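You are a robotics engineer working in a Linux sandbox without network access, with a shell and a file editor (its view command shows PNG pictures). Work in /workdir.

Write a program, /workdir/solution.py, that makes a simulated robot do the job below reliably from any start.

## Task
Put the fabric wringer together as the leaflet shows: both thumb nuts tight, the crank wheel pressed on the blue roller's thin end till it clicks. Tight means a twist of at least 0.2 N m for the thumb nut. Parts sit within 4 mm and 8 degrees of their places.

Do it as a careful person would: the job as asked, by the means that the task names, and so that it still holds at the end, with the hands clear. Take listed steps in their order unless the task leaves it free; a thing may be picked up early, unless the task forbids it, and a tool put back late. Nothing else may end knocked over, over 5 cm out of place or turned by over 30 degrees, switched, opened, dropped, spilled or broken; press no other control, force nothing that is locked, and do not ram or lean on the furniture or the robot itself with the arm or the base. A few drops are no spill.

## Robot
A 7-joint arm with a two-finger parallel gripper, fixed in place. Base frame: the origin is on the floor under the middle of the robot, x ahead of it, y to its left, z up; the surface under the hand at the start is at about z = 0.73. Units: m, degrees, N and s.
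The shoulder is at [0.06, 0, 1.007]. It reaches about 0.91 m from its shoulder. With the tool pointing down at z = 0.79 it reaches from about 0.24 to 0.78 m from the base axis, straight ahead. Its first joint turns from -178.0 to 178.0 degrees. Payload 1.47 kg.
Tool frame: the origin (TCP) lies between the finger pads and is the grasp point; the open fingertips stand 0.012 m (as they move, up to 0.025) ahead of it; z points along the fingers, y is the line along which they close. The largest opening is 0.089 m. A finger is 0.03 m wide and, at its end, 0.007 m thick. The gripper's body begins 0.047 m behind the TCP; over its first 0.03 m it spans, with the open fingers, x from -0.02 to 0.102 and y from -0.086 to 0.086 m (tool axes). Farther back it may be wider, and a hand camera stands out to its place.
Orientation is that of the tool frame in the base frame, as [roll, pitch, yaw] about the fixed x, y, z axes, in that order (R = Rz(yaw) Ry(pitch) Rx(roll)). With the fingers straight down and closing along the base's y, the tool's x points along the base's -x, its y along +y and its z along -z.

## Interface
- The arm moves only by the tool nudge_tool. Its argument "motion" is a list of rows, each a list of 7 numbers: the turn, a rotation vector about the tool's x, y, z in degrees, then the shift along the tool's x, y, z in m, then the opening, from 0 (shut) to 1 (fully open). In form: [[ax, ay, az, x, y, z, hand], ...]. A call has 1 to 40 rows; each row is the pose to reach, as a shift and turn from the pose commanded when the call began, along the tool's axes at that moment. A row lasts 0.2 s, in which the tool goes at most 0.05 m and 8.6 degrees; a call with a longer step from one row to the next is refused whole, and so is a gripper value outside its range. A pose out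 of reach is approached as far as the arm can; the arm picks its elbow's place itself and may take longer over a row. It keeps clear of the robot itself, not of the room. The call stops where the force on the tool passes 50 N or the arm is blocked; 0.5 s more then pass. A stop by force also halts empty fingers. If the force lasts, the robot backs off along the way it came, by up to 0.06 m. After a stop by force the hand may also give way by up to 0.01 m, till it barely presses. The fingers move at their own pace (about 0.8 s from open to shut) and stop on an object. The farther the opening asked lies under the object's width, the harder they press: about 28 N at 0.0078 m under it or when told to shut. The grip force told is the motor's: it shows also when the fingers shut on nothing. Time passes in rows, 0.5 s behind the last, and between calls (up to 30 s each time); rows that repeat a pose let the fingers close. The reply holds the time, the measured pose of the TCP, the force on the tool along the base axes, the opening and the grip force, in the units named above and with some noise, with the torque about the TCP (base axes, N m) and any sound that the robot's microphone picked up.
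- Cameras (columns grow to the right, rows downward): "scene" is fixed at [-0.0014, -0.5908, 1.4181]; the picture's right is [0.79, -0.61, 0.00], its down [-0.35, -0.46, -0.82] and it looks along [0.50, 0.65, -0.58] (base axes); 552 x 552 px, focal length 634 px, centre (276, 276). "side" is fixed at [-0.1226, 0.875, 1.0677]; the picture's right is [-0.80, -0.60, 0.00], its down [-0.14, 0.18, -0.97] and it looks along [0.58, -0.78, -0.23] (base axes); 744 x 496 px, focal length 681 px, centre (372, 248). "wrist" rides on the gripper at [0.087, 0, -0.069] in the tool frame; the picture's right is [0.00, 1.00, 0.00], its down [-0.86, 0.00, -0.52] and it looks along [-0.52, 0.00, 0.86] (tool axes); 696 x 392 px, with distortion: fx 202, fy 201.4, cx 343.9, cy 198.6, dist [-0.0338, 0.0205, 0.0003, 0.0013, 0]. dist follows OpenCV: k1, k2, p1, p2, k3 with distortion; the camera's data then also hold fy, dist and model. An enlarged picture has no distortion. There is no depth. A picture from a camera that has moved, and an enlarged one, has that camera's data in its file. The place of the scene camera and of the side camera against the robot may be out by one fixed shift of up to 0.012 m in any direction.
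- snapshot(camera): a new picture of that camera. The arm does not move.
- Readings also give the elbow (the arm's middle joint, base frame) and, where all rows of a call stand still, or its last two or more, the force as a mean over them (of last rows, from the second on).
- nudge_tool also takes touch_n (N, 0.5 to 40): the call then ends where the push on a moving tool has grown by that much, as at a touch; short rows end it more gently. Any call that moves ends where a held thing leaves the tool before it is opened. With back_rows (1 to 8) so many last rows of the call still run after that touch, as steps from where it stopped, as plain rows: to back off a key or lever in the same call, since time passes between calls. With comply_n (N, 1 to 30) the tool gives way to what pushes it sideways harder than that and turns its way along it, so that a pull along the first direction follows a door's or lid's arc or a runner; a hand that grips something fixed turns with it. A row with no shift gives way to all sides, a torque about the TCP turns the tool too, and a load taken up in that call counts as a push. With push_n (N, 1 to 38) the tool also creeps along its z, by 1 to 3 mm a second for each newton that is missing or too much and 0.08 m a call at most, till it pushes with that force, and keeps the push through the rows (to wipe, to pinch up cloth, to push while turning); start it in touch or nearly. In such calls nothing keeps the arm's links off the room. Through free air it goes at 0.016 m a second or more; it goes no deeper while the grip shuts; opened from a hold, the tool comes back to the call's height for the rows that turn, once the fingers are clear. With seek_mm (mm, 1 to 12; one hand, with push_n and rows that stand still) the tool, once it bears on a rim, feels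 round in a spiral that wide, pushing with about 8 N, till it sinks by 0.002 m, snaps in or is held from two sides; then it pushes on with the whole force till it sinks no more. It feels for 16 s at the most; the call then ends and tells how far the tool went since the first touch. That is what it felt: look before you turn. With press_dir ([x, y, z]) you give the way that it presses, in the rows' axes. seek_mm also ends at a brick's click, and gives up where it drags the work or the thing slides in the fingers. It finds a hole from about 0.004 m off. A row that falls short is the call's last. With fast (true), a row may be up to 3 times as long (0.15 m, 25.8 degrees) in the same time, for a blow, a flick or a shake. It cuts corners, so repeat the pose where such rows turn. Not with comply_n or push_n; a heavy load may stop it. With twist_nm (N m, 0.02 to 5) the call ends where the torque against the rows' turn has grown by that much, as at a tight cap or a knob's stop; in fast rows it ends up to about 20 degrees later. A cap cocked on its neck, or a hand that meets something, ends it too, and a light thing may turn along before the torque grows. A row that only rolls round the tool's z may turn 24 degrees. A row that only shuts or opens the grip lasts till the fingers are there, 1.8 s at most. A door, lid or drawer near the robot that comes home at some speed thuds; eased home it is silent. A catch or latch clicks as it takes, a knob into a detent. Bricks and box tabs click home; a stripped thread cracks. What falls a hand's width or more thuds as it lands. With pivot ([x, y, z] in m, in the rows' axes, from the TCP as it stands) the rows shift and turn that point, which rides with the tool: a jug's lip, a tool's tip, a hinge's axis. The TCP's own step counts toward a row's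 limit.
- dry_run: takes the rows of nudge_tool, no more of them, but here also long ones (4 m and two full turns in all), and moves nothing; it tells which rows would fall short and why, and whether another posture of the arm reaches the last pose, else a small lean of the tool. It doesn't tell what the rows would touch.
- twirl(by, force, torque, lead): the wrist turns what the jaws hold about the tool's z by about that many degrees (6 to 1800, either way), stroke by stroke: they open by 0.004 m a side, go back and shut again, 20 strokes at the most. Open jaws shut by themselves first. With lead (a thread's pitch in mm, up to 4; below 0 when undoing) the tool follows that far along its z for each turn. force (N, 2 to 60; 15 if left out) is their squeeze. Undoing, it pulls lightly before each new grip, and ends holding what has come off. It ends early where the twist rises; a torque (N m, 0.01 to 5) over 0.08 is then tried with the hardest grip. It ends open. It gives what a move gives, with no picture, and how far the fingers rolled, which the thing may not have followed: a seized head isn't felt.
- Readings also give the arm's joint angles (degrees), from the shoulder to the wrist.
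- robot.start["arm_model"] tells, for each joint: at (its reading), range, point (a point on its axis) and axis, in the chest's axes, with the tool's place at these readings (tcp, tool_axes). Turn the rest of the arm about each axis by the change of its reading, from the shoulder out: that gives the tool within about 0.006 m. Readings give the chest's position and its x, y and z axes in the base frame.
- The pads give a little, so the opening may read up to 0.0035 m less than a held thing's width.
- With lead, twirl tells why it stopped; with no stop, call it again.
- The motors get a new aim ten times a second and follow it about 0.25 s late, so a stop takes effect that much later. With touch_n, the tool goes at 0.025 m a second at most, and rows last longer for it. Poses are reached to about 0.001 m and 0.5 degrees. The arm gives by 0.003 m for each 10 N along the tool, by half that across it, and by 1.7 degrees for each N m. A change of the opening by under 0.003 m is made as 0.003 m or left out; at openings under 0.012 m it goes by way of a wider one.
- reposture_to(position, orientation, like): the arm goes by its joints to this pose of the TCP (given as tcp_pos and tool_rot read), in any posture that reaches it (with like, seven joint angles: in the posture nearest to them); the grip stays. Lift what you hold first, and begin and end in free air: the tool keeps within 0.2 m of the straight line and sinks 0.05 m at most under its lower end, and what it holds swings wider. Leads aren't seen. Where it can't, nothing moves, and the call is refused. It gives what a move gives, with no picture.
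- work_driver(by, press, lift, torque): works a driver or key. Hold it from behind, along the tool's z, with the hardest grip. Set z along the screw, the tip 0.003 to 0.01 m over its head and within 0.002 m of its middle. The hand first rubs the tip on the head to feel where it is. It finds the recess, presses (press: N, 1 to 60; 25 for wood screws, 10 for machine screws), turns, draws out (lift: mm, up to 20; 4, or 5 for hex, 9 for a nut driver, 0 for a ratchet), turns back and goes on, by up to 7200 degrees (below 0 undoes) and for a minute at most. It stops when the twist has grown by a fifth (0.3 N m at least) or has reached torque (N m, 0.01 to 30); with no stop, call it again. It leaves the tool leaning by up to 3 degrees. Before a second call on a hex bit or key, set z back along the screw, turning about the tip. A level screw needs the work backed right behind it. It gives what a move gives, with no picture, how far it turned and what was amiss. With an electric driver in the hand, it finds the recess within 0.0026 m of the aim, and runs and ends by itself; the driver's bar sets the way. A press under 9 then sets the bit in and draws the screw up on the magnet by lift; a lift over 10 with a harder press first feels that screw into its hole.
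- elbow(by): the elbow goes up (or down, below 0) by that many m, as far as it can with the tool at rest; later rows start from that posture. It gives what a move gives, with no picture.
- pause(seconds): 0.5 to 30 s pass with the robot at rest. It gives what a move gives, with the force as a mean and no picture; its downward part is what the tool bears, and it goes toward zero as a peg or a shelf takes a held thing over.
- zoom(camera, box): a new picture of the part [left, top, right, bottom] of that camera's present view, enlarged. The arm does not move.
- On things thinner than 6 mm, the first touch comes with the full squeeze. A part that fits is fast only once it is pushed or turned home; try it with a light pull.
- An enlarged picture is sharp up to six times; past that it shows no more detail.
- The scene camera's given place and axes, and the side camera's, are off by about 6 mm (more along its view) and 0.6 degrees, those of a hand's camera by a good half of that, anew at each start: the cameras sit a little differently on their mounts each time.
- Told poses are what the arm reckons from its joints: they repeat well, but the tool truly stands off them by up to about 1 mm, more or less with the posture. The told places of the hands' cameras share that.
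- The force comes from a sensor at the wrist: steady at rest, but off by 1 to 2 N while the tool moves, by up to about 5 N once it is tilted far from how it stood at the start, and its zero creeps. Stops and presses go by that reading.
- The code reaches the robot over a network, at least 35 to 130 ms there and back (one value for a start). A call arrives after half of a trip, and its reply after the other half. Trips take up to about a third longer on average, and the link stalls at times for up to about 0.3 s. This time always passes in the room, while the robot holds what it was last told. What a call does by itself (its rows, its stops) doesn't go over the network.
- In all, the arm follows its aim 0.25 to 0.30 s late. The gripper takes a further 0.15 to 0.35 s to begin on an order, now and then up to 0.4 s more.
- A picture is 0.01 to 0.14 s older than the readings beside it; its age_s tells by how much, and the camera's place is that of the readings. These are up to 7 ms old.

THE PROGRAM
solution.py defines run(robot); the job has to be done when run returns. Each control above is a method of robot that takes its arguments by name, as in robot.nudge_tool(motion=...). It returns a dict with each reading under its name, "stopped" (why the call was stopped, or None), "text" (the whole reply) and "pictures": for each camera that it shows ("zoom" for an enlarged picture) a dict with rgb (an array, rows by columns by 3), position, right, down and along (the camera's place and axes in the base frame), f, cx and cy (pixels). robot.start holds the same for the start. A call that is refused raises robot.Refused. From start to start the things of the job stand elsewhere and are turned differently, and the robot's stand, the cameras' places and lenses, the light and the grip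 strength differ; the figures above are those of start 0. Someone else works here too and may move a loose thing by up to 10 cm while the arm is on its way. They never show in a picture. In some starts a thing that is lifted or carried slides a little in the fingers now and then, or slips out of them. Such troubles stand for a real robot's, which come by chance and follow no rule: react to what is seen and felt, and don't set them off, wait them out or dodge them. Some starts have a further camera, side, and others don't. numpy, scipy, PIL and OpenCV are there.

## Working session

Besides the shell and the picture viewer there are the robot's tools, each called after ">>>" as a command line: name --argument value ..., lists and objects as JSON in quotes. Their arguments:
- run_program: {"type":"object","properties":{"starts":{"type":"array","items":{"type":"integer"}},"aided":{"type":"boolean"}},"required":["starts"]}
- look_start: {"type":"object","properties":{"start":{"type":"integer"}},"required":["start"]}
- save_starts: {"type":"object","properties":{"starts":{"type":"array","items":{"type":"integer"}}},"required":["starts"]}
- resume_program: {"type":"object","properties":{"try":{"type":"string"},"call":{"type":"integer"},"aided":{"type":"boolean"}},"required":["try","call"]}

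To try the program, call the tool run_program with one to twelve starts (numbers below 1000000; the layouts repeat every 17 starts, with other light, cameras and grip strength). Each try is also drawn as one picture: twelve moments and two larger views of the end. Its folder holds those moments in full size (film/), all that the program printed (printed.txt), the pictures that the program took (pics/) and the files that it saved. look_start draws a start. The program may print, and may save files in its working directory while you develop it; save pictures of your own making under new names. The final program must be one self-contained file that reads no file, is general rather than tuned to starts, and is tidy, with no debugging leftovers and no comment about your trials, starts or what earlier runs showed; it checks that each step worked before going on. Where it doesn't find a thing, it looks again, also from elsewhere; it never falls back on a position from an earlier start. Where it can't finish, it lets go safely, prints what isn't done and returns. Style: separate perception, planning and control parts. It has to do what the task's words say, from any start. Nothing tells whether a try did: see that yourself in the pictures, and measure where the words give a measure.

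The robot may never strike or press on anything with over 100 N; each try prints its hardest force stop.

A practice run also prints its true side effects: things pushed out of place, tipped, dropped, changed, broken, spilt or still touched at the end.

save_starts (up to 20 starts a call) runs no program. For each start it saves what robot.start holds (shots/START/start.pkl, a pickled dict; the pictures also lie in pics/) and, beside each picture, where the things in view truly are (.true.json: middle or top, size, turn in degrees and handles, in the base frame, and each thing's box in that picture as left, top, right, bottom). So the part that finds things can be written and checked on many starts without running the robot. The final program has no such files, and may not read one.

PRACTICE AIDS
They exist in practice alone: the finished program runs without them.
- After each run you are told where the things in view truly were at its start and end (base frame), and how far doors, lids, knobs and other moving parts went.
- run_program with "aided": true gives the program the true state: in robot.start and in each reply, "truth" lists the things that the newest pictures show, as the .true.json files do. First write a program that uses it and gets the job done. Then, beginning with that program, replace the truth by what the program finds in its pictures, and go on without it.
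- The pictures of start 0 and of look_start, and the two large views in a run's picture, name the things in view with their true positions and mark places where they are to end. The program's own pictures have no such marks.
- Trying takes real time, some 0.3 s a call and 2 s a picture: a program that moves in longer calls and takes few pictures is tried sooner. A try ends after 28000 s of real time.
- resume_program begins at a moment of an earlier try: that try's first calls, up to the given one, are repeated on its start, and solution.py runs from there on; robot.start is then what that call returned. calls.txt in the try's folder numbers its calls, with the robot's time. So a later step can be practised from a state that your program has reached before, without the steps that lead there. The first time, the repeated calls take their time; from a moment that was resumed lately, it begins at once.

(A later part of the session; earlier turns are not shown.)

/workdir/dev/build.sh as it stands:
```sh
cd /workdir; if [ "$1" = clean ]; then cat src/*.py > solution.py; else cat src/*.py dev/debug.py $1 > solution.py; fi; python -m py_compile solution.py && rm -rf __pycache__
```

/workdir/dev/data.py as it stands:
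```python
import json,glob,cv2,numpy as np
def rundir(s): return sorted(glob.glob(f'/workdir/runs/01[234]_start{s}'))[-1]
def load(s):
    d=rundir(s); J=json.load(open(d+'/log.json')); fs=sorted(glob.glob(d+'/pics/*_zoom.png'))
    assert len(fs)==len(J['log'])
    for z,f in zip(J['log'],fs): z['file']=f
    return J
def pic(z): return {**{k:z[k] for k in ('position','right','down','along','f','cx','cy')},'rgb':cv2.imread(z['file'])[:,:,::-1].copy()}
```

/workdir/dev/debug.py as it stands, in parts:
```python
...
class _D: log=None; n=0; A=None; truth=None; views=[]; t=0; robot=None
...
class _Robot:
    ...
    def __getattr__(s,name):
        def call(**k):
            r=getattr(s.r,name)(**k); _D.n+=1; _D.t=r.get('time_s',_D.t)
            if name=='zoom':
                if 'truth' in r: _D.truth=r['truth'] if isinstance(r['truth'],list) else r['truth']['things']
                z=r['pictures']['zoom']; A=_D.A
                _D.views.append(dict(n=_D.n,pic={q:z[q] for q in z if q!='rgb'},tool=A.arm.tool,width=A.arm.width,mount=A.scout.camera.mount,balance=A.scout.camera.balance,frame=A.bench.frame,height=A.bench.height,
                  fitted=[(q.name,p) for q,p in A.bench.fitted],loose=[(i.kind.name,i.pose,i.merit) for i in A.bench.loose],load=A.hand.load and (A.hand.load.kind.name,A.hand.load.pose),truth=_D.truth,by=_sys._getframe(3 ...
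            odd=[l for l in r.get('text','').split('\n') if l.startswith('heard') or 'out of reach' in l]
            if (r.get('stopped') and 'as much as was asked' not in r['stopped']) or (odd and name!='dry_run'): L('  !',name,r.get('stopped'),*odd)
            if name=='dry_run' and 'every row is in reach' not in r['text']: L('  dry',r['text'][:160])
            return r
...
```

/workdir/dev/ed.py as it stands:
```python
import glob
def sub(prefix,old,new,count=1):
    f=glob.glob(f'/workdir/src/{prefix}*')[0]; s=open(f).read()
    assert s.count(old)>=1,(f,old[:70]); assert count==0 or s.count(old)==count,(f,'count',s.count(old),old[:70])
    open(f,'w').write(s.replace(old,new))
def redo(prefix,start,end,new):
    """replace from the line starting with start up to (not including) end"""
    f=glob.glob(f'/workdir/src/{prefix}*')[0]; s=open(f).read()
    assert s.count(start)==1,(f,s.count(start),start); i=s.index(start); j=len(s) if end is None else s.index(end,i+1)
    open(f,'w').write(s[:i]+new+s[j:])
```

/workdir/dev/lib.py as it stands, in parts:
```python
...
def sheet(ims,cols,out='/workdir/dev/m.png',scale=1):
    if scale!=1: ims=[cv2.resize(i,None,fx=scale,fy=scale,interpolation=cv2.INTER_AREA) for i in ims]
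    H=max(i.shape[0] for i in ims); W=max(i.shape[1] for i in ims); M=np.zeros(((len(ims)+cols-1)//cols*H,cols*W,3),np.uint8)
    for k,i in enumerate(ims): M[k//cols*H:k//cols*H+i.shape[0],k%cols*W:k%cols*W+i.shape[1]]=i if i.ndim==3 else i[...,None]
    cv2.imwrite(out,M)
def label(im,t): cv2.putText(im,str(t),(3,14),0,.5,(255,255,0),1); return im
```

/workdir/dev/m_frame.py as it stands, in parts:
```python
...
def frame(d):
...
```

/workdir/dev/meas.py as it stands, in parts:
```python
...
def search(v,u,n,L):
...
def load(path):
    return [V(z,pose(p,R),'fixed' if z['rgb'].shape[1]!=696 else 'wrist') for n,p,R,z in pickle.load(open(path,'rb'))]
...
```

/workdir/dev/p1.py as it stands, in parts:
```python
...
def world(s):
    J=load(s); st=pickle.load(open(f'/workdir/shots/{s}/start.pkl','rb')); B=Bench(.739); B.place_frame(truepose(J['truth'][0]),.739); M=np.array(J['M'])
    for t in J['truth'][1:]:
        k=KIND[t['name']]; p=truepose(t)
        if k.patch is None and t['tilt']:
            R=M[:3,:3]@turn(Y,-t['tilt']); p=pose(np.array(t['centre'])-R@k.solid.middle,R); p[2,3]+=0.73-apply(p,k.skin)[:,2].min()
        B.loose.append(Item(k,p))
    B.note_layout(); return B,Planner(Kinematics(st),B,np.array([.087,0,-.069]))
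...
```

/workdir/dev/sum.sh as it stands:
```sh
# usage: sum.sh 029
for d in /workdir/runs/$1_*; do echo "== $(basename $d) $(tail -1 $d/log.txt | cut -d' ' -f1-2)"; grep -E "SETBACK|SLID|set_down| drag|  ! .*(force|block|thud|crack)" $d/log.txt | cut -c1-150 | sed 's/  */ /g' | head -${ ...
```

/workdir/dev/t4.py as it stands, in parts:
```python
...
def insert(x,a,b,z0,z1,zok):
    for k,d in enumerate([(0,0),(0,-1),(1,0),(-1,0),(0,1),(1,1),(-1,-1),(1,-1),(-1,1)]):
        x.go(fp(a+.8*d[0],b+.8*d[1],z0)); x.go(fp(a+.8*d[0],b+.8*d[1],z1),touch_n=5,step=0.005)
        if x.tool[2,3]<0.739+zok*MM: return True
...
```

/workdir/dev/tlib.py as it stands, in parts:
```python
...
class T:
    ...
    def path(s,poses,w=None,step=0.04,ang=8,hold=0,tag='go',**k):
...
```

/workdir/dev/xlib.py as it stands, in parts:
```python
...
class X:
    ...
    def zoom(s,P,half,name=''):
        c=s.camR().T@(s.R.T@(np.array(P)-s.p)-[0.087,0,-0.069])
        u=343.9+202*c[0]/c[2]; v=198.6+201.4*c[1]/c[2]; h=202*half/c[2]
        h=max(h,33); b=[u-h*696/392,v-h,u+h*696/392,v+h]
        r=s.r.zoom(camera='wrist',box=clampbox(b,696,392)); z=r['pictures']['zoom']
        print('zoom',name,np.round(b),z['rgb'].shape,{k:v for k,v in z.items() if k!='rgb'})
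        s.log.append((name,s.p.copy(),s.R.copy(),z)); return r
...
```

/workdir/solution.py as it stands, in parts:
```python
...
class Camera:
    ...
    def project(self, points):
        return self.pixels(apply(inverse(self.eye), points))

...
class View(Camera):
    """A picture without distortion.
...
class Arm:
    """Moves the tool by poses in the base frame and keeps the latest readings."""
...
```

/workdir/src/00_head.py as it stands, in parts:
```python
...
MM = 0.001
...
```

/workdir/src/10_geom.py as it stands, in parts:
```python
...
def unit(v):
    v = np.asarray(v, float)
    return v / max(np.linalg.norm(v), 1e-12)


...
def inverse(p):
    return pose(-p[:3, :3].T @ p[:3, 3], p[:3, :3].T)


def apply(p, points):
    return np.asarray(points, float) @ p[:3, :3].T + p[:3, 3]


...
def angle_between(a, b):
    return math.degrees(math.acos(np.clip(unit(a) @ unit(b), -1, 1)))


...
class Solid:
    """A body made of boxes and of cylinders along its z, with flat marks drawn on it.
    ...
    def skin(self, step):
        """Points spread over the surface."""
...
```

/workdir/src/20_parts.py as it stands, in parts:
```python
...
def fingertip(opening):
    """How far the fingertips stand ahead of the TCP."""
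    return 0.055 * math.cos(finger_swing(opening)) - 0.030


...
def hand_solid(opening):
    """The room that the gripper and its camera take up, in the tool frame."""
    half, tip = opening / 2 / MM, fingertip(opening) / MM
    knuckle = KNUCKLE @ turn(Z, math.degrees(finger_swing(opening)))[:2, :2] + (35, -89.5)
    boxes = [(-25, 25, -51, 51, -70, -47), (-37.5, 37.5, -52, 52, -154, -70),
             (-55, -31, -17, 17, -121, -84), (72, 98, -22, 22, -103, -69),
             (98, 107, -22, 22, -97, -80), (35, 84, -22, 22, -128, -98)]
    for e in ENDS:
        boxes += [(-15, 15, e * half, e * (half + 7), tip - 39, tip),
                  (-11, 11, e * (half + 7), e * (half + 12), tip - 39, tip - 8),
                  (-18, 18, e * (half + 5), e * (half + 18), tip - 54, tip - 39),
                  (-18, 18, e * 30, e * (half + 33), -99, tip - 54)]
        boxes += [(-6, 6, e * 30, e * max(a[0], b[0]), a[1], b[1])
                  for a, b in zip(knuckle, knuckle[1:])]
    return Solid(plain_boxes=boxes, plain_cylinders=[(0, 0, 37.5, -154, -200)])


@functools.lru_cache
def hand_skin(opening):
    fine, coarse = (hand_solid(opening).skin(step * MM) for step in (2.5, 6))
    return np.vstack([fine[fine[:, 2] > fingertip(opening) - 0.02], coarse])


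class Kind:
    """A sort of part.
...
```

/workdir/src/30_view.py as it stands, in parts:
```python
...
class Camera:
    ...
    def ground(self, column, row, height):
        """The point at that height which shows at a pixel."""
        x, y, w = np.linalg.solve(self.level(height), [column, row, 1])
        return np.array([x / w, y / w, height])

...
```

```bash
cd /workdir && awk '$1>=140 && $1<=200' runs/035_start49/log.txt | cut -c1-220 | sed 's/  */ /g'; sed -n 155,168p runs/035_start49/calls.txt | cut -c1-250
```

```text
143 226s locate ('bearing', 0.94)
143 226s confirm bearing pic32 [-0.3 -0.4 -0. ][-0.3 -0.9 0.8] up 0.0 z 10.4 true[1. 1.1 0.5] tilt90
149 232s locate ('bearing', 0.96)
149 232s confirm bearing pic34 [-0. -0.1 -0.3][-0.6 0. -0. ] up -0.0 z 10.4 true[1.2 1.3 0.5] tilt90
149 232s pick bearing cost 2.6 tilt 32 58 drop 0 open 46 [18. 37. 28. 91. -8. 87. 18.]
153 238s feel False from [-0.8 -0.1 -0.1] at [ 129.4 -153.9 31.2] off [-1.1 0.2 -0.8] F [ 0. 0. -0.2] T [ 0. -2. 0.] w 0.0462
155 240s load pic35 0.9 [-0.6 -0. -0.1][ 0.2 -0.3 0.5] true[ 1.9 0.5 -1.2] tilt90 hold 0.88
156 241s set_down [219.7 408.6 739.1]
159 249s load pic36 1.0 [0.3 0.1 0. ][0. 0. 0.] true[ 1.6 -0.2 -1.5] tilt1 
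161 252s feel False from [-0.3 0.3 0.5] at [ -48.8 -178.2 42.7] off [-1.3 0.3 3.4] F [-0.2 0.3 0.1] T [-3. -4. 3.] w 0.0299
162 254s ! nudge_tool stopped in row 5: the arm was blocked (hand on something outside); the commanded pose is now the measured one
162 254s feel True from [-1.3 0.3 1.6] at [ -50. -174.7 41.4] off [-2.5 3.7 20.1] F [ 0.3 -0.1 -0.4] T [ 0. 5. -1.] w 0.0299
171 268s locate ('bearing', 0.91)
171 268s confirm bearing pic38 [-3.4 -6.8 0. ][-0. 0. -9.5] up 1.0 z 0.0 true[ 0.9 0.6 -0.1] tilt0
177 274s locate ('bearing', 0.96)
177 274s confirm bearing pic40 [-0. 0.5 0. ][0. 0. 0.1] up 1.0 z 0.0 true[ 0.9 1. -0.1] tilt0
177 274s pick bearing cost 1.5 tilt 15 15 drop 50 open 37 [ 31. 26. 43. 111. -21. 67. 4.]
181 280s feel False from [-0.2 0.4 -0.2] at [ -68.2 -180.9 29.2] off [-0.2 0.9 -0.9] F [0.1 0.2 0.1] T [-7. 2. 0.] w 0.036
183 281s load pic41 0.95 [-0.6 -0.4 0.1][0. 0. 0.2] true[ 1.8 0.7 -0.3] tilt0 hold 0.97
187 287s load pic42 0.95 [-0.1 0.2 -0. ][ 0. -0. 0.1] true[2. 0.8 0.1] tilt4 
187 287s frame pic42 0.8 0.6 [-0. -0. -0.3][0. 0. 0.1]
189 290s load pic43 0.58 [ 0. 0.4 -0. ][-0. 0. 0.] true[ 2.3 0.1 -1.2] tilt0 
189 290s frame pic43 0.83 0.53 [ 0.1 -0.1 0.1][ 0. 0. -0.]
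192 294s feel True from [ 0.4 0.6 -1. ] at [-105.1 7. 161.7] off [0.2 0. 7.3] F [-0.5 -0.1 0.4] T [-5. 0. 4.] w 0.0211
193 295s push 6 0 at [-105.4 6.9 161.6] F [-1.4 -2.3 4.8] T [-2. 8. -1.] turn [ 0.1 0.1 -0.1] w 0.0211
194 297s push 9 0 at [-104.5 5.7 150.7] F [ 1.3 2.2 -4.1] T [ 8. -12. 0.] turn [-0.1 -0.1 -0. ] w 0.0211
194 297s ease True 96.7 [ 0.6 -1.6 94. ]
195 300s feel False from [0. 0. 0.] at [-104.7 6.1 106.5] off [-0.1 0.4 -0.2] F [ 0.4 0.4 -1.1] T [-4. 1. -1.] w 0.0211
195 300s ease True 50.0 [ 0.5 -1.2 49.8]
155 239.8 s zoom
156 241.4 s nudge_tool
157 241.6 s dry_run
158 249.1 s nudge_tool
159 249.2 s zoom
160 250.4 s nudge_tool
161 252.2 s nudge_tool
162 253.8 s nudge_tool
163 255.7 s nudge_tool
164 256.9 s nudge_tool
165 258.0 s nudge_tool
166 260.4 s dry_run
167 265.4 s nudge_tool
168 265.5 s zoom
```

```bash
cd /workdir && awk '$1>=285 && $1<=330' runs/035_start42/log.txt | cut -c1-220 | sed 's/  */ /g'; cat dev/rv.py
```

```text
289 408s locate ('spring', 0.97)
289 408s confirm spring pic62 [ 0.7 -1. 0.1][ 0. -0.4 0. ] up 1.0 z 0.0 true[-1. 0.5 -1.2] tilt0
289 408s pick spring cost 0.5 tilt 0 0 drop 5 open 30 [ 40. 12. 17. 122. -4. 47. -31.]
293 413s feel False from [-0.5 -1. 0.1] at [ -21.2 -121.1 38.5] off [ 0. -1.2 -0.5] F [-0.2 0.3 -0.1] T [-4. -1. 0.] w 0.03
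295 415s load pic63 0.95 [-0. -0.3 0. ][-0. -0. -0.] true[ 0.5 -0.8 1.2] tilt1 hold 0.92
298 418s ! nudge_tool stopped in row 7: the held thing left the tool; the commanded pose is now the measured one
298 418s SETBACK the part left the fingers ['fit', 'put_in', 'line_up', 'aim_at', 'travel', 'move', 'move', 'follow', '_halt']
298 418s STEP spring 2
301 421s frame pic64 0.71 0.45 [-0.3 -1.3 -1.1][0. 0. 0.]
304 424s frame pic65 0.65 0.4 [0.1 0.3 0.2][0. 0. 0.]
307 430s frame pic66 0.79 0.25 [-0.5 -0.6 -0.2][ 0. 0. -0.]
307 430s fitted spring 0.0 None pic64:0.00/0.00 pic65:0.00/0.00 pic66:0.00/0.00 true[ 0.4 -102.1 -114.5] tilt0
310 436s survey bar96 wheel83 nut82 nut66 rod63 rod62 spring54
310 436s SETBACK it isn't in its place ['fit', 'check']
310 436s STEP spring 3
316 458s locate ('spring', 0.98)
316 458s confirm spring pic69 [ 2.9 0.1 -0.1][ 0. -0.4 -0. ] up 1.0 z 0.0 true[-0.8 -0. -1.2] tilt0
316 458s pick spring cost 1.6 tilt 0 0 drop 5 open 30 [ 48. 19. 11. 112. -4. 50. -129.]
320 465s feel False from [ 0.1 0.3 -0.2] at [-37.1 -76.4 39.5] off [ 0.2 0. -0.5] F [-0.3 -0.1 -0.3] T [ 2. -6. 0.] w 0.03
322 466s load pic70 0.97 [-0.9 -0. -0. ][-0. 0. -0.] true[1.7 0.3 1.2] tilt0 hold 0.97
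326 475s load pic71 0.92 [-0. -0.3 -0. ][ 0. -0. 0.] true[-0. 0.2 1.4] tilt0 
326 475s frame pic71 0.67 0.34 [ 0.3 0.3 -0.7][0. 0. 0.]
328 477s load pic72 0.83 [ 0. -0.3 0. ][-0. -0. 0.] true[ 0.6 -0.5 0.8] tilt0 
328 477s frame pic72 0.8 0.36 [ 0.3 0.1 -0.1][ 0. 0. -0.]
exec(open('/workdir/dev/lib.py').read())
NAMED={k.name:k for k in [FRAME]+LONG_KINDS+SMALL_KINDS}
class Run:
    def __init__(s,name):
        s.d=glob.glob(f'/workdir/runs/{name}')[0]; s.V=pickle.load(open(s.d+'/views.pkl','rb')); s.files=sorted(glob.glob(s.d+'/pics/*_zoom.png'),key=lambda f:int(f.split('/')[-1].split("_")[0]))[-len(s.V):]
    def view(s,i):
        z=s.V[i]; return View({**z['pic'],'rgb':cv2.imread(s.files[i])[:,:,::-1].copy()},z['mount'],z['balance'])
    def hand(s,i): return hand_solid(round(s.V[i]['width'],4)),s.V[i]['tool']
    def fitted(s,i): return [(NAMED[n].room,s.V[i]['frame']@p) for n,p in s.V[i]['fitted']]
    def load(s,i): z=s.V[i]['load']; return z and Item(NAMED[z[0]],z[1])
def crop(im,v,P,half,size=348):
    c=v.project(P); h=half*v.scale(P); k=size/(2*h)
    return cv2.warpAffine(im,np.array([[k,0,size/2-k*(c[0]-.5)],[0,k,size/2-k*(c[1]-.5)]]),(size,size),flags=cv2.INTER_CUBIC),lambda p:(p-c)*k+size/2
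def closeup(v,P,half,sightings,size=348,gain=1.6):
    im,f=crop(np.clip(v.rgb[:,:,::-1]*float(gain),0,255).astype(np.uint8),v,P,half,size)
    for s,col in zip(sightings,[(255,0,255),(0,255,255),(255,255,0)]):
        for p in f(s.trace()[1]): cv2.circle(im,(int(p[0]),int(p[1])),1,col,-1)
    return im
```

```bash
cd /workdir && cat > dev/x1.py <<'X'
def run(robot):
    arm=Arm(robot); print(arm.tool, arm.width, arm.joints, robot.start['text'][:1200])
    for c in ('scene','side'):
        try:
            p=robot.snapshot(camera=c)['pictures'][c]; v=View(p); x,y=v.project(arm.tool[:3,3]-.16*arm.tool[:3,2])
            robot.zoom(camera=c,box=[max(0,x-130),max(0,y-130),x+130,y+130])
        except Exception as e: print(c,e)
X
cat src/*.py dev/x1.py > solution.py; python - <<'X'
import pickle
st=pickle.load(open('/workdir/shots/15/start.pkl','rb')); print(st['arm_model'])
X
```

```text
{'at': [72.61, -29.65, -40.49, 129.83, -19.48, 74.48, -138.54], 'range': [[-175.0, 175.0], [-116.0, 118.0], [-175.0, 175.0], [-3.0, 181.0], [-175.0, 175.0], [-95.0, 178.0], [-175.0, 175.0]], 'point': [[0.06, 0.0, 0.0], [0.06, 0.0, 0.0], [0.0167, -0.1383, 0.2546], [0.0596, -0.1154, 0.2744], [0.3387, 0.0966, 0.2531], [0.3387, 0.0966, 0.2531], [0.3957, 0.1469, 0.156]], 'axis': [[0.0, 0.0, 1.0], [-0.9543, 0.2988, 0.0], [-0.1478, -0.4721, 0.8691], [-0.5571, 0.7658, 0.3212], [0.7222, 0.6377, -0.2678], [-0.6619, 0.7496, 0.0], [-0.0001, -0.0001, -1.0]], 'slides': [False, False, False, False, False, False, False], 'tcp': [0.3957, 0.1469, 0.0062], 'tool_axes': [[-1.0, 0.0002, 0.0001], [0.0002, 1.0, -0.0001], [-0.0001, -0.0001, -1.0]]}
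```

>>> resume_program --try "035_start49" --call 162 --aided true

```text
start 49: the program ran to its end; ended at 254 s after 4 calls; force stops 0; side effects: wr bearing1 is still touched; wr frame is still touched; picture: runs/036_start49/film.png
truly, at the start (base frame, m): wringer frame middle [0.402, 0.501, 0.819], turned -45.0 degrees; drip pan middle [0.593, 0.225, 0.747], turned -45.0 degrees; blue drive roller middle [0.186, 0.702, 0.764], turned -135.0 degrees; white roller middle [0.23, 0.76, 0.764], turned -135.0 degrees; top bar middle [0.108, 0.639, 0.745], turned -45.0 degrees; brass bearing middle [0.269, 0.356, 0.748], turned 133.0 degrees; pressure block middle [0.296, 0.32, 0.752], turned 166.0 degrees; red spring middle [0.126, 0.461, 0.749], turned -169.0 degrees; guide rod middle [0.632, 0.306, 0.757], turned 45.0 degrees; brass bearing middle [0.36, 0.26, 0.748], turned -53.0 degrees; pressure block middle [0.269, 0.487, 0.752], turned 128.0 degrees; red spring middle [0.419, 0.319, 0.749], turned 9.0 degrees; guide rod middle [0.665, 0.34, 0.757], turned 45.0 degrees; thumb nut middle [0.313, 0.454, 0.746], turned -58.0 degrees; thumb nut middle [0.486, 0.197, 0.746], turned -45.0 degrees; crank wheel middle [0.55, 0.126, 0.767], turned -45.0 degrees
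truly, at the end (base frame, m): wringer frame middle [0.402, 0.501, 0.819], turned -45.0 degrees; drip pan middle [0.402, 0.501, 0.76], turned 135.0 degrees; blue drive roller middle [0.186, 0.702, 0.764], turned -135.0 degrees; white roller middle [0.23, 0.76, 0.764], turned -135.0 degrees; top bar middle [0.108, 0.639, 0.745], turned -45.0 degrees; brass bearing middle [0.22, 0.413, 0.764], turned 180.0 degrees; pressure block middle [0.296, 0.32, 0.752], turned 166.0 degrees; red spring middle [0.126, 0.461, 0.749], turned -169.0 degrees; guide rod middle [0.632, 0.306, 0.757], turned 45.0 degrees; brass bearing middle [0.476, 0.427, 0.775], turned -46.0 degrees; pressure block middle [0.269, 0.487, 0.752], turned 128.0 degrees; red spring middle [0.419, 0.319, 0.749], turned 9.0 degrees; guide rod middle [0.665, 0.34, 0.757], turned 45.0 degrees; thumb nut middle [0.313, 0.454, 0.746], turned -58.0 degrees; thumb nut middle [0.486, 0.197, 0.746], turned -45.0 degrees; crank wheel middle [0.55, 0.126, 0.767], turned -45.0 degrees
[[-5.33843764e-01 -8.39947353e-04 -8.45582716e-01  2.41400000e-01]
 [-2.33081221e-02  9.99634149e-01  1.37222005e-02  4.12800000e-01]
 [ 8.45261833e-01  2.70344564e-02 -5.33668035e-01  7.80500000e-01]
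 [ 0.00000000e+00  0.00000000e+00  0.00000000e+00  1.00000000e+00]] 0.0299 [  -2.7   69.9   62.7   99.9  -11.9   76.1 -117.4] time_s: 253.8
tcp_pos: [0.2414, 0.4128, 0.7805]
tool_rot: [177.1, -57.7, -177.5]
ft_force: [-1.9, -1.2, -0.9]
wrist_torque: [0.09, -0.15, -0.17]
grip_width: 0.0299
gripper_force: 28.0
joint angles: [-2.7, 69.9, 62.7, 99.9, -11.9, 76.1, -117.4]
elbow: [0.345, 0.0331, 1.0849]
joints allow a turn about the tool's z of: [330.0, -80.0]
the wrist leant on something, up to 52 N
chest position: [-0.0003, -0.0001, 1.0071]
chest axes: [[1.0, 0.0, 0.0003], [0.0, 1.0, 0.0003], [-0.0003, -0.0003, 1.0]]
hardest press of base, trunk or arm so far: 46 N
stops so far: 1
stopped in row 5: the arm was blocked (hand on something outside); the commanded pose is now the measured one
```

```bash
cd /workdir && bash dev/build.sh; ls runs/036_start49/pics; grep -l "leant" runs/*/printed.txt runs/*/log.txt runs/*/calls.txt 2>/dev/null; grep -h "blocked" runs/0[23]*/log.txt | cut -c1-150 | head -20
```

```text
193_scene.json
193_scene.png
194_zoom.json
194_zoom.png
195_side.json
195_side.png
196_zoom.json
196_zoom.png
runs/036_start49/printed.txt
162 254s   ! nudge_tool stopped in row 5: the arm was blocked (hand on something outside); the commanded pose is now the measured one
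```

View /workdir/runs/036_start49/pics/194_zoom.png

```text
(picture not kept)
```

View /workdir/runs/036_start49/pics/196_zoom.png

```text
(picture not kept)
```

```bash
cd /workdir && ls shots | tr '\n' ' '; ls shots/0 shots/0/pics; python - <<'X'
exec(open('/workdir/dev/lib.py').read())
ims=[]
for s in (0,2,5,7,12,9):
    st=pickle.load(open(f'/workdir/shots/{s}/start.pkl','rb'))
    ims.append(label(st['pictures']['scene']['rgb'][:,:,::-1].copy(),s))
sheet(ims,3,scale=0.8)
X
```

```text
0 1 10 11 12 13 14 15 16 2 3 4 5 6 7 8 9 shots/0:
pics
start.pkl

shots/0/pics:
000_scene.json
000_scene.png
000_scene.true.json
000_side.json
000_side.png
000_side.true.json
000_wrist.json
000_wrist.png
000_wrist.true.json
```

View /workdir/dev/m.png

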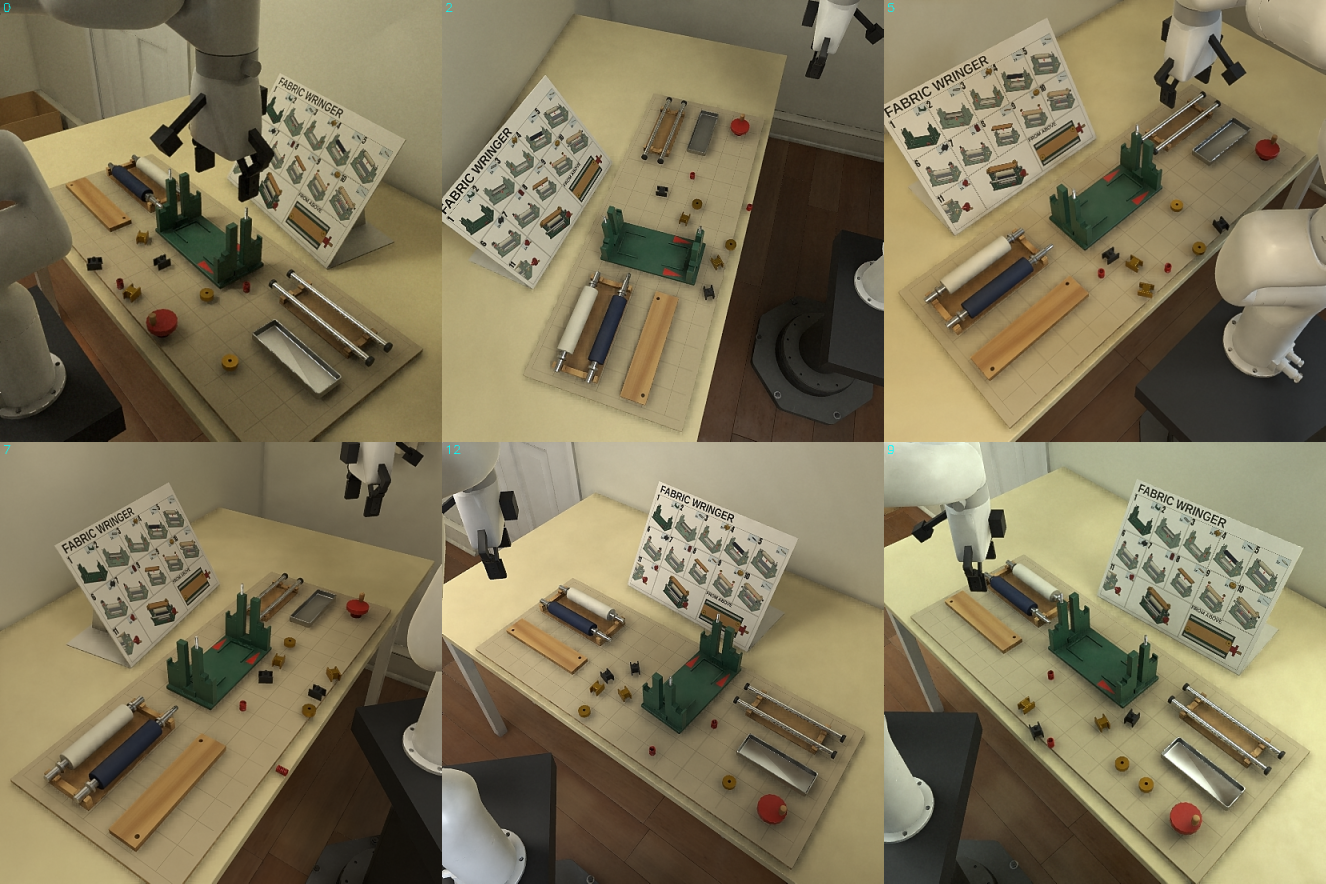

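```bash
cd /workdir && cat > dev/lf.py <<'X'
exec(open('/workdir/dev/p1.py').read().split("if __name__")[0])
C={5:[(953,234),(1096,139),(1047,18),2,0],7:[(131,667),(219,582),(169,484),0,1],9:[(1099,595),(1239,675),(1302,548),2,1],12:[(628,584),(751,649),(797,538),1,1],2:[(528,293),(611,172),(547,75),1,0],0:[(228,185),(329,267),(405,139),0,0]}
for s,(a,b,c,col,row) in C.items():
    st=pickle.load(open(f'/workdir/shots/{s}/start.pkl','rb')); v=View(st['pictures']['scene']); B,P=world(s)
    f=lambda p:((p[0]-col*442)/.8,(p[1]-row*442)/.8)
    A,Bb=v.ground(*f(a),.73),v.ground(*f(b),.73); u=unit(Bb-A); eye=v.eye[:3,3]; r=v.ground(*f(c),.73)-eye
    T=eye+r*((Bb-eye)@u)/(r@u); n=np.cross(Z,u); n*=np.sign(n@B.outward)
    print(s,'width',round(np.linalg.norm(Bb-A),3),'foot from frame',round((A-B.frame[:3,3])@n,3),'from limit',round((A+Bb)/2@B.outward-B.limit,3),'lateral',(np.array([A,Bb])-B.frame[:3,3])@u,'back',round((T-Bb)@n,3),'h',round(T[2]-.73,3),'ang',round(angle_between(n,B.outward)))
X
python dev/lf.py
```

```text
Traceback (most recent call last):
  File "/workdir/dev/lf.py", line 4, in <module>
    st=pickle.load(open(f'/workdir/shots/{s}/start.pkl','rb')); v=View(st['pictures']['scene']); B,P=world(s)
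                                                                                                     ~~~~~^^^
  File "<string>", line 5, in world
  File "/workdir/dev/data.py", line 5, in load
    assert len(fs)==len(J['log'])
           ^^^^^^^^^^^^^^^^^^^^^^
AssertionError
```

```bash
cd /workdir && cat dev/data.py | head -20; ls runs/013_start0 runs/014_start9
```

```text
import json,glob,cv2,numpy as np
def rundir(s): return sorted(glob.glob(f'/workdir/runs/01[234]_start{s}'))[-1]
def load(s):
    d=rundir(s); J=json.load(open(d+'/log.json')); fs=sorted(glob.glob(d+'/pics/*_zoom.png'))
    assert len(fs)==len(J['log'])
    for z,f in zip(J['log'],fs): z['file']=f
    return J
def pic(z): return {**{k:z[k] for k in ('position','right','down','along','f','cx','cy')},'rgb':cv2.imread(z['file'])[:,:,::-1].copy()}
runs/013_start0:
calls.txt
film.png
log.json
printed.txt
solution.py

runs/014_start9:
calls.txt
film.png
log.json
printed.txt
solution.py
```

```bash
cd /workdir && sed -i '/assert len(fs)/d' dev/data.py && python dev/lf.py
```

```text
5 width 0.417 foot from frame 0.173 from limit 0.031 lateral [-0.29  0.13] back 0.154 h 0.258 ang 4
7 width 0.423 foot from frame 0.19 from limit 0.052 lateral [-0.09  0.33] back 0.146 h 0.251 ang 5
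9 width 0.418 foot from frame 0.204 from limit 0.057 lateral [-0.17  0.25] back 0.139 h 0.267 ang 1
12 width 0.421 foot from frame 0.205 from limit 0.068 lateral [-0.37  0.06] back 0.125 h 0.267 ang 5
2 width 0.4 foot from frame 0.216 from limit 0.032 lateral [-0.23  0.17] back 0.132 h 0.292 ang 12
0 width 0.386 foot from frame 0.184 from limit 0.037 lateral [-0.21  0.18] back 0.152 h 0.252 ang 8
```

```bash
cd /workdir && cat > /tmp/e.py <<'X'
import sys; sys.path.insert(0,'/workdir/dev')
from ed import *
sub('20','''def hand_skin(opening):
    fine, coarse = (hand_solid(opening).skin(step * MM) for step in (2.5, 6))
    return np.vstack([fine[fine[:, 2] > fingertip(opening) - 0.02], coarse])
''','''def hand_skin(opening):
    """Points on the hand, and round the room that the wrist may take up behind it."""
    fine, coarse = (hand_solid(opening).skin(step * MM) for step in (2.5, 6))
    wrist = Solid(plain_cylinders=[(0, 0, 55, -150, -205), (0, 0, 100, -205, -295)]).skin(14 * MM)
    return np.vstack([fine[fine[:, 2] > fingertip(opening) - 0.02], coarse, wrist])
''')
sub('20','''    return Solid(plain_boxes=boxes, plain_cylinders=[(0, 0, 37.5, -154, -200)])
''','''    return Solid(plain_boxes=boxes)
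''')
X
python /tmp/e.py; python - <<'X'
s=open('/workdir/dev/debug.py').read()
s=s.replace("if l.startswith('heard') or 'out of reach' in l]","if l.startswith('heard') or 'out of reach' in l or 'leant' in l or (l.startswith('hardest') and l!=getattr(_D,'hard',''))]\n            for l in odd:\n                if l.startswith('hardest'): _D.hard=l")
open('/workdir/dev/debug.py','w').write(s)
s=open('/workdir/dev/sum.sh').read()
s=s.replace('(force|block|thud|crack)','(passed|block|thud|crack|leant|hardest)')
open('/workdir/dev/sum.sh','w').write(s)
X
grep -h "  ! " runs/03[35]*/log.txt | cut -d' ' -f3- | sed 's/row [0-9]*/row/' | cut -c1-130 | sort | uniq -c | sort -rn | head
(OMP_NUM_THREADS=1 python dev/p1.py 0 1 2 3 4 5 6 7 8 > /tmp/p2_a.txt 2>&1 &  OMP_NUM_THREADS=1 python dev/p1.py 9 10 11 12 13 14 15 16 > /tmp/p2_b.txt 2>&1; wait); cat /tmp/p2_a.txt /tmp/p2_b.txt | sed 's/(t15>15)//g; s/(t0>40)//g'
```

```text
     26   ! twirl the twist at the wrist rose to the torque asked for
     14   ! nudge_tool stopped in row: it sank and bears again, or is held from two sides; the commanded pose is now the measured one
      8   ! nudge_tool stopped in row: the held thing left the tool; the commanded pose is now the measured one
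      7   ! nudge_tool stopped in row: the force on the tool changed by as much as was asked; the commanded pose now lies on the row's lin
      5   ! nudge_tool stopped in row: it sank and bears again, or is held from two sides; the commanded pose is now the measured one hear
      2   ! nudge_tool stopped in row: the held thing left the tool; the commanded pose is now the measured one heard: thud
      1   ! nudge_tool stopped in row: the held thing left the tool; the commanded pose is now the measured one heard: thud, thud
      1   ! nudge_tool stopped in row: the force on the tool passed its limit at 114 N (the readings are from after the stop); the command
      1   ! nudge_tool stopped in row: the arm was blocked (hand on something outside); the commanded pose is now the measured one
0 62s pan0.7 bea2.0 bea2.2n rol0.4 rol0.5 blo0.7d2 blo1.8d2 spr0.4 spr<shift 1.1 t15>15>0.3 bar0.3 nut0.3 nut1.2 rod1.3d0 rod2.3d0 whe0.7(t45>52)
1 44s pan0.9 bea1.5 bea1.4 rol0.7 rol1.1(t10>0) blo0.7d2 blo1.7d2 spr0.5 spr0.5 bar0.5 nut0.4 nut0.4 rod3.9(t0>12)d22 rod3.0(t0>35)d0 whe1.3(t45>45)
2 42s pan0.7 bea1.5 bea<shift 1.4 t15>15>1.7 rol0.4 rol0.6 blo0.8d2 blo1.6d2 spr0.5 spr0.7 bar0.3 nut0.3 nut0.5 rod1.4d0 rod1.8d0 whe1.9(t45>52)
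3 47s pan0.9 bea1.7 bea1.5 rol0.7 rol1.1(t10>0) blo0.6d2 blo0.8d2 spr0.4 spr0.5 bar0.5 nut0.4 nut<shift 1.0 t15>15>0.3 rod3.9(t0>12)d22 rod3.0(t0>35)d0 whe1.3(t45>45)
4 26s pan1.0 bea1.7 bea2.1 rol0.7 rol1.1(t10>0) blo1.1d2 blo1.5d2n spr0.4 spr0.4 bar0.5 nut0.4 nut0.4 rod4.7(t0>12)d22 rod3.3(t10>40)d0 whe1.4(t45>45)
5 43s pan0.7 bea1.7 bea1.2 rol0.4 rol0.4 blo0.6d2 blo1.9d2 spr0.3 spr1.6 bar0.3 nut0.3 nut<shift 0.7 t15>15>0.3 rod1.2d0 rod3.3(t0>35)d0 whe1.0(t45>52)
6 42s pan0.8 bea1.8 bea1.5 rol0.6 rol0.5 blo0.8d2 blo0.8d2 spr0.3 spr0.3 bar0.3 nut0.3 nut0.3 rod1.8(t0>35)d0 rod2.4(t10>35)d0 whe1.6(t45>45)
7 37s pan0.7 bea1.8 bea1.7 rol0.4 rol0.5 blo0.7d2 blo1.3d2 spr0.3 spr<shift 0.8 t0>0><shift 6.4 t58>32>0.3 bar0.3 nut0.5 nut0.6 rod1.3d0 rod2.9(t0>35)d0 whe1.0(t45>52)
8 32s pan0.9 bea1.5 bea1.6 rol0.7 rol1.1(t10>0) blo0.6d2 blo0.7d2 spr0.4 spr0.5 bar0.5 nut0.4 nut0.4 rod4.6(t0>12)d22 rod3.0d0 whe1.3(t45>45)
9 47s pan0.8 bea1.7 bea1.2 rol0.5 rol0.6 blo0.7d2 blo2.7d2 spr0.3 spr0.4 bar0.4 nut0.3 nut0.3 rod2.4(t0>35)d0 rod2.8d0 whe1.2(t45>52)
10 40s pan1.0 bea1.7 bea2.3 rol0.7 rol1.1(t10>0) blo0.7d2 blo1.2d2 spr0.4 spr0.5 bar0.5 nut0.4 nut0.5 rod4.6(t0>12)d22 rod3.3d0 whe1.4(t45>45)
11 51s pan0.9 bea1.5 bea<shift 0.8 t0>0>1.5 rol0.7 rol0.8 blo0.6d2 blo2.8d2n spr0.3 spr0.9 bar0.5 nut0.3 nut0.4 rod3.7(t0>12)d22 rod3.0d0 whe1.3(t45>45)
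12 49s pan0.6 bea1.6 bea1.5 rol0.7 rol0.4 blo1.0d2 blo0.8d2 spr0.7 spr0.6 bar0.2 nut0.4 nut0.3 rod1.2d0 rod1.4d0 whe<shift 0.4 t0>0><shift 0.4 t0>0><shift 0.4 t0>0><shift 0.4 t0>0> NONE
13 49s pan0.9 bea1.6 bea1.4 rol0.6 rol0.7 blo0.6d2 blo0.6d2 spr0.3 spr0.4 bar0.4 nut0.3 nut<shift 1.5 t15>15>0.3 rod3.6(t0>13)d22 rod2.8d0 whe1.3(t45>45)
14 43s pan1.0 bea1.5 bea1.8 rol0.7 rol1.1(t10>0) blo0.6d2 blo2.3d2 spr0.4 spr<shift 0.8 t15>15>0.4 bar0.5 nut0.4 nut<shift 4.7 t32>58>0.3 rod4.7(t0>12)d22 rod3.3(t10>40)d0 whe1.4(t45>45)
15 45s pan0.9 bea1.7 bea<shift 0.6 t0>0>1.6 rol0.8 rol1.8(t20>0) blo0.6d2 blo1.5d2 spr0.4 spr0.5 bar0.6 nut0.4 nut1.3 rod4.6(t0>12)d22 rod2.5(t0>35)d0 whe1.2(t45>45)
16 36s pan0.8 bea1.7 bea1.4 rol0.6 rol0.5 blo0.6d2 blo0.7d2 spr0.4 spr0.4 bar0.3 nut<shift 1.2 t15>15>0.3 nut<shift 3.2 t0>57>0.3 rod3.5(t0>13)d22 rod2.8d0 whe1.3(t45>45)
```

```bash
cd /workdir && bash dev/build.sh && cat > dev/slips.py <<'X'
exec(open('/workdir/dev/lib.py').read())
import re,os
for d in sorted(glob.glob('/workdir/runs/0[2-9]*')):
    if not os.path.exists(d+'/states.pkl'): continue
    S=pickle.load(open(d+'/states.pkl','rb')); lines=open(d+'/log.txt').read().split('\n'); last=None
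    for k,l in enumerate(lines):
        if ' pick ' in l: last=l
        if 'left the tool' in l and last:
            n=int(l.split()[0]); m=min([q for q in S if q>=n],default=None)
            if m is None: continue
            s=pickle.loads(S[m]); p=apply(inverse(s['bench']['frame']),s['aim'][:3,3])*1e3
            print(os.path.basename(d),n,last.split('pick')[1].split('cost')[0],re.search(r'row \d+',l).group(),p.round(),int(l.split()[1][:-1])-int(last.split()[1][:-1]))
X
python dev/slips.py
```

```text
027_start7 162  pressure block  row 7 [ 72. -87. 149.] 9
029_start16 278  pressure block  row 5 [ 151. -132.  113.] 9
030_start16 92  bearing  row 5 [-150. -164.   92.] 9
030_start7 55  drip pan  row 13 [18. -2. 92.] 36
031_start7 405  top bar  row 4 [-25. -85. 197.] 7
031_start7 423  top bar  row 15 [-26. -85. 198.] 10
031_start9 76  bearing  row 4 [ 124. -118.   51.] 7
033_start20 103  bearing  row 4 [ -34. -154.   86.] 8
033_start27 311  thumb nut  row 11 [168. -18. 189.] 10
033_start27 443  crank wheel  row 16 [217. -43. 188.] 12
033_start30 39  drip pan  row 4 [313. -62.  48.] 7
033_start30 85  bearing  row 5 [  -9. -133.  110.] 8
033_start30 234  pressure block  row 5 [-49. -73. 147.] 8
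033_start30 561  crank wheel  row 15 [ 206. -197.  320.] 13
035_start42 298  spring  row 7 [-49. -49. 155.] 10
035_start47 311  top bar  row 9 [-210.  -76.  160.] 12
035_start49 73  bearing  row 4 [ 142. -200.   48.] 8
035_start49 387  top bar  row 4 [-330. -110.   44.] 9
```

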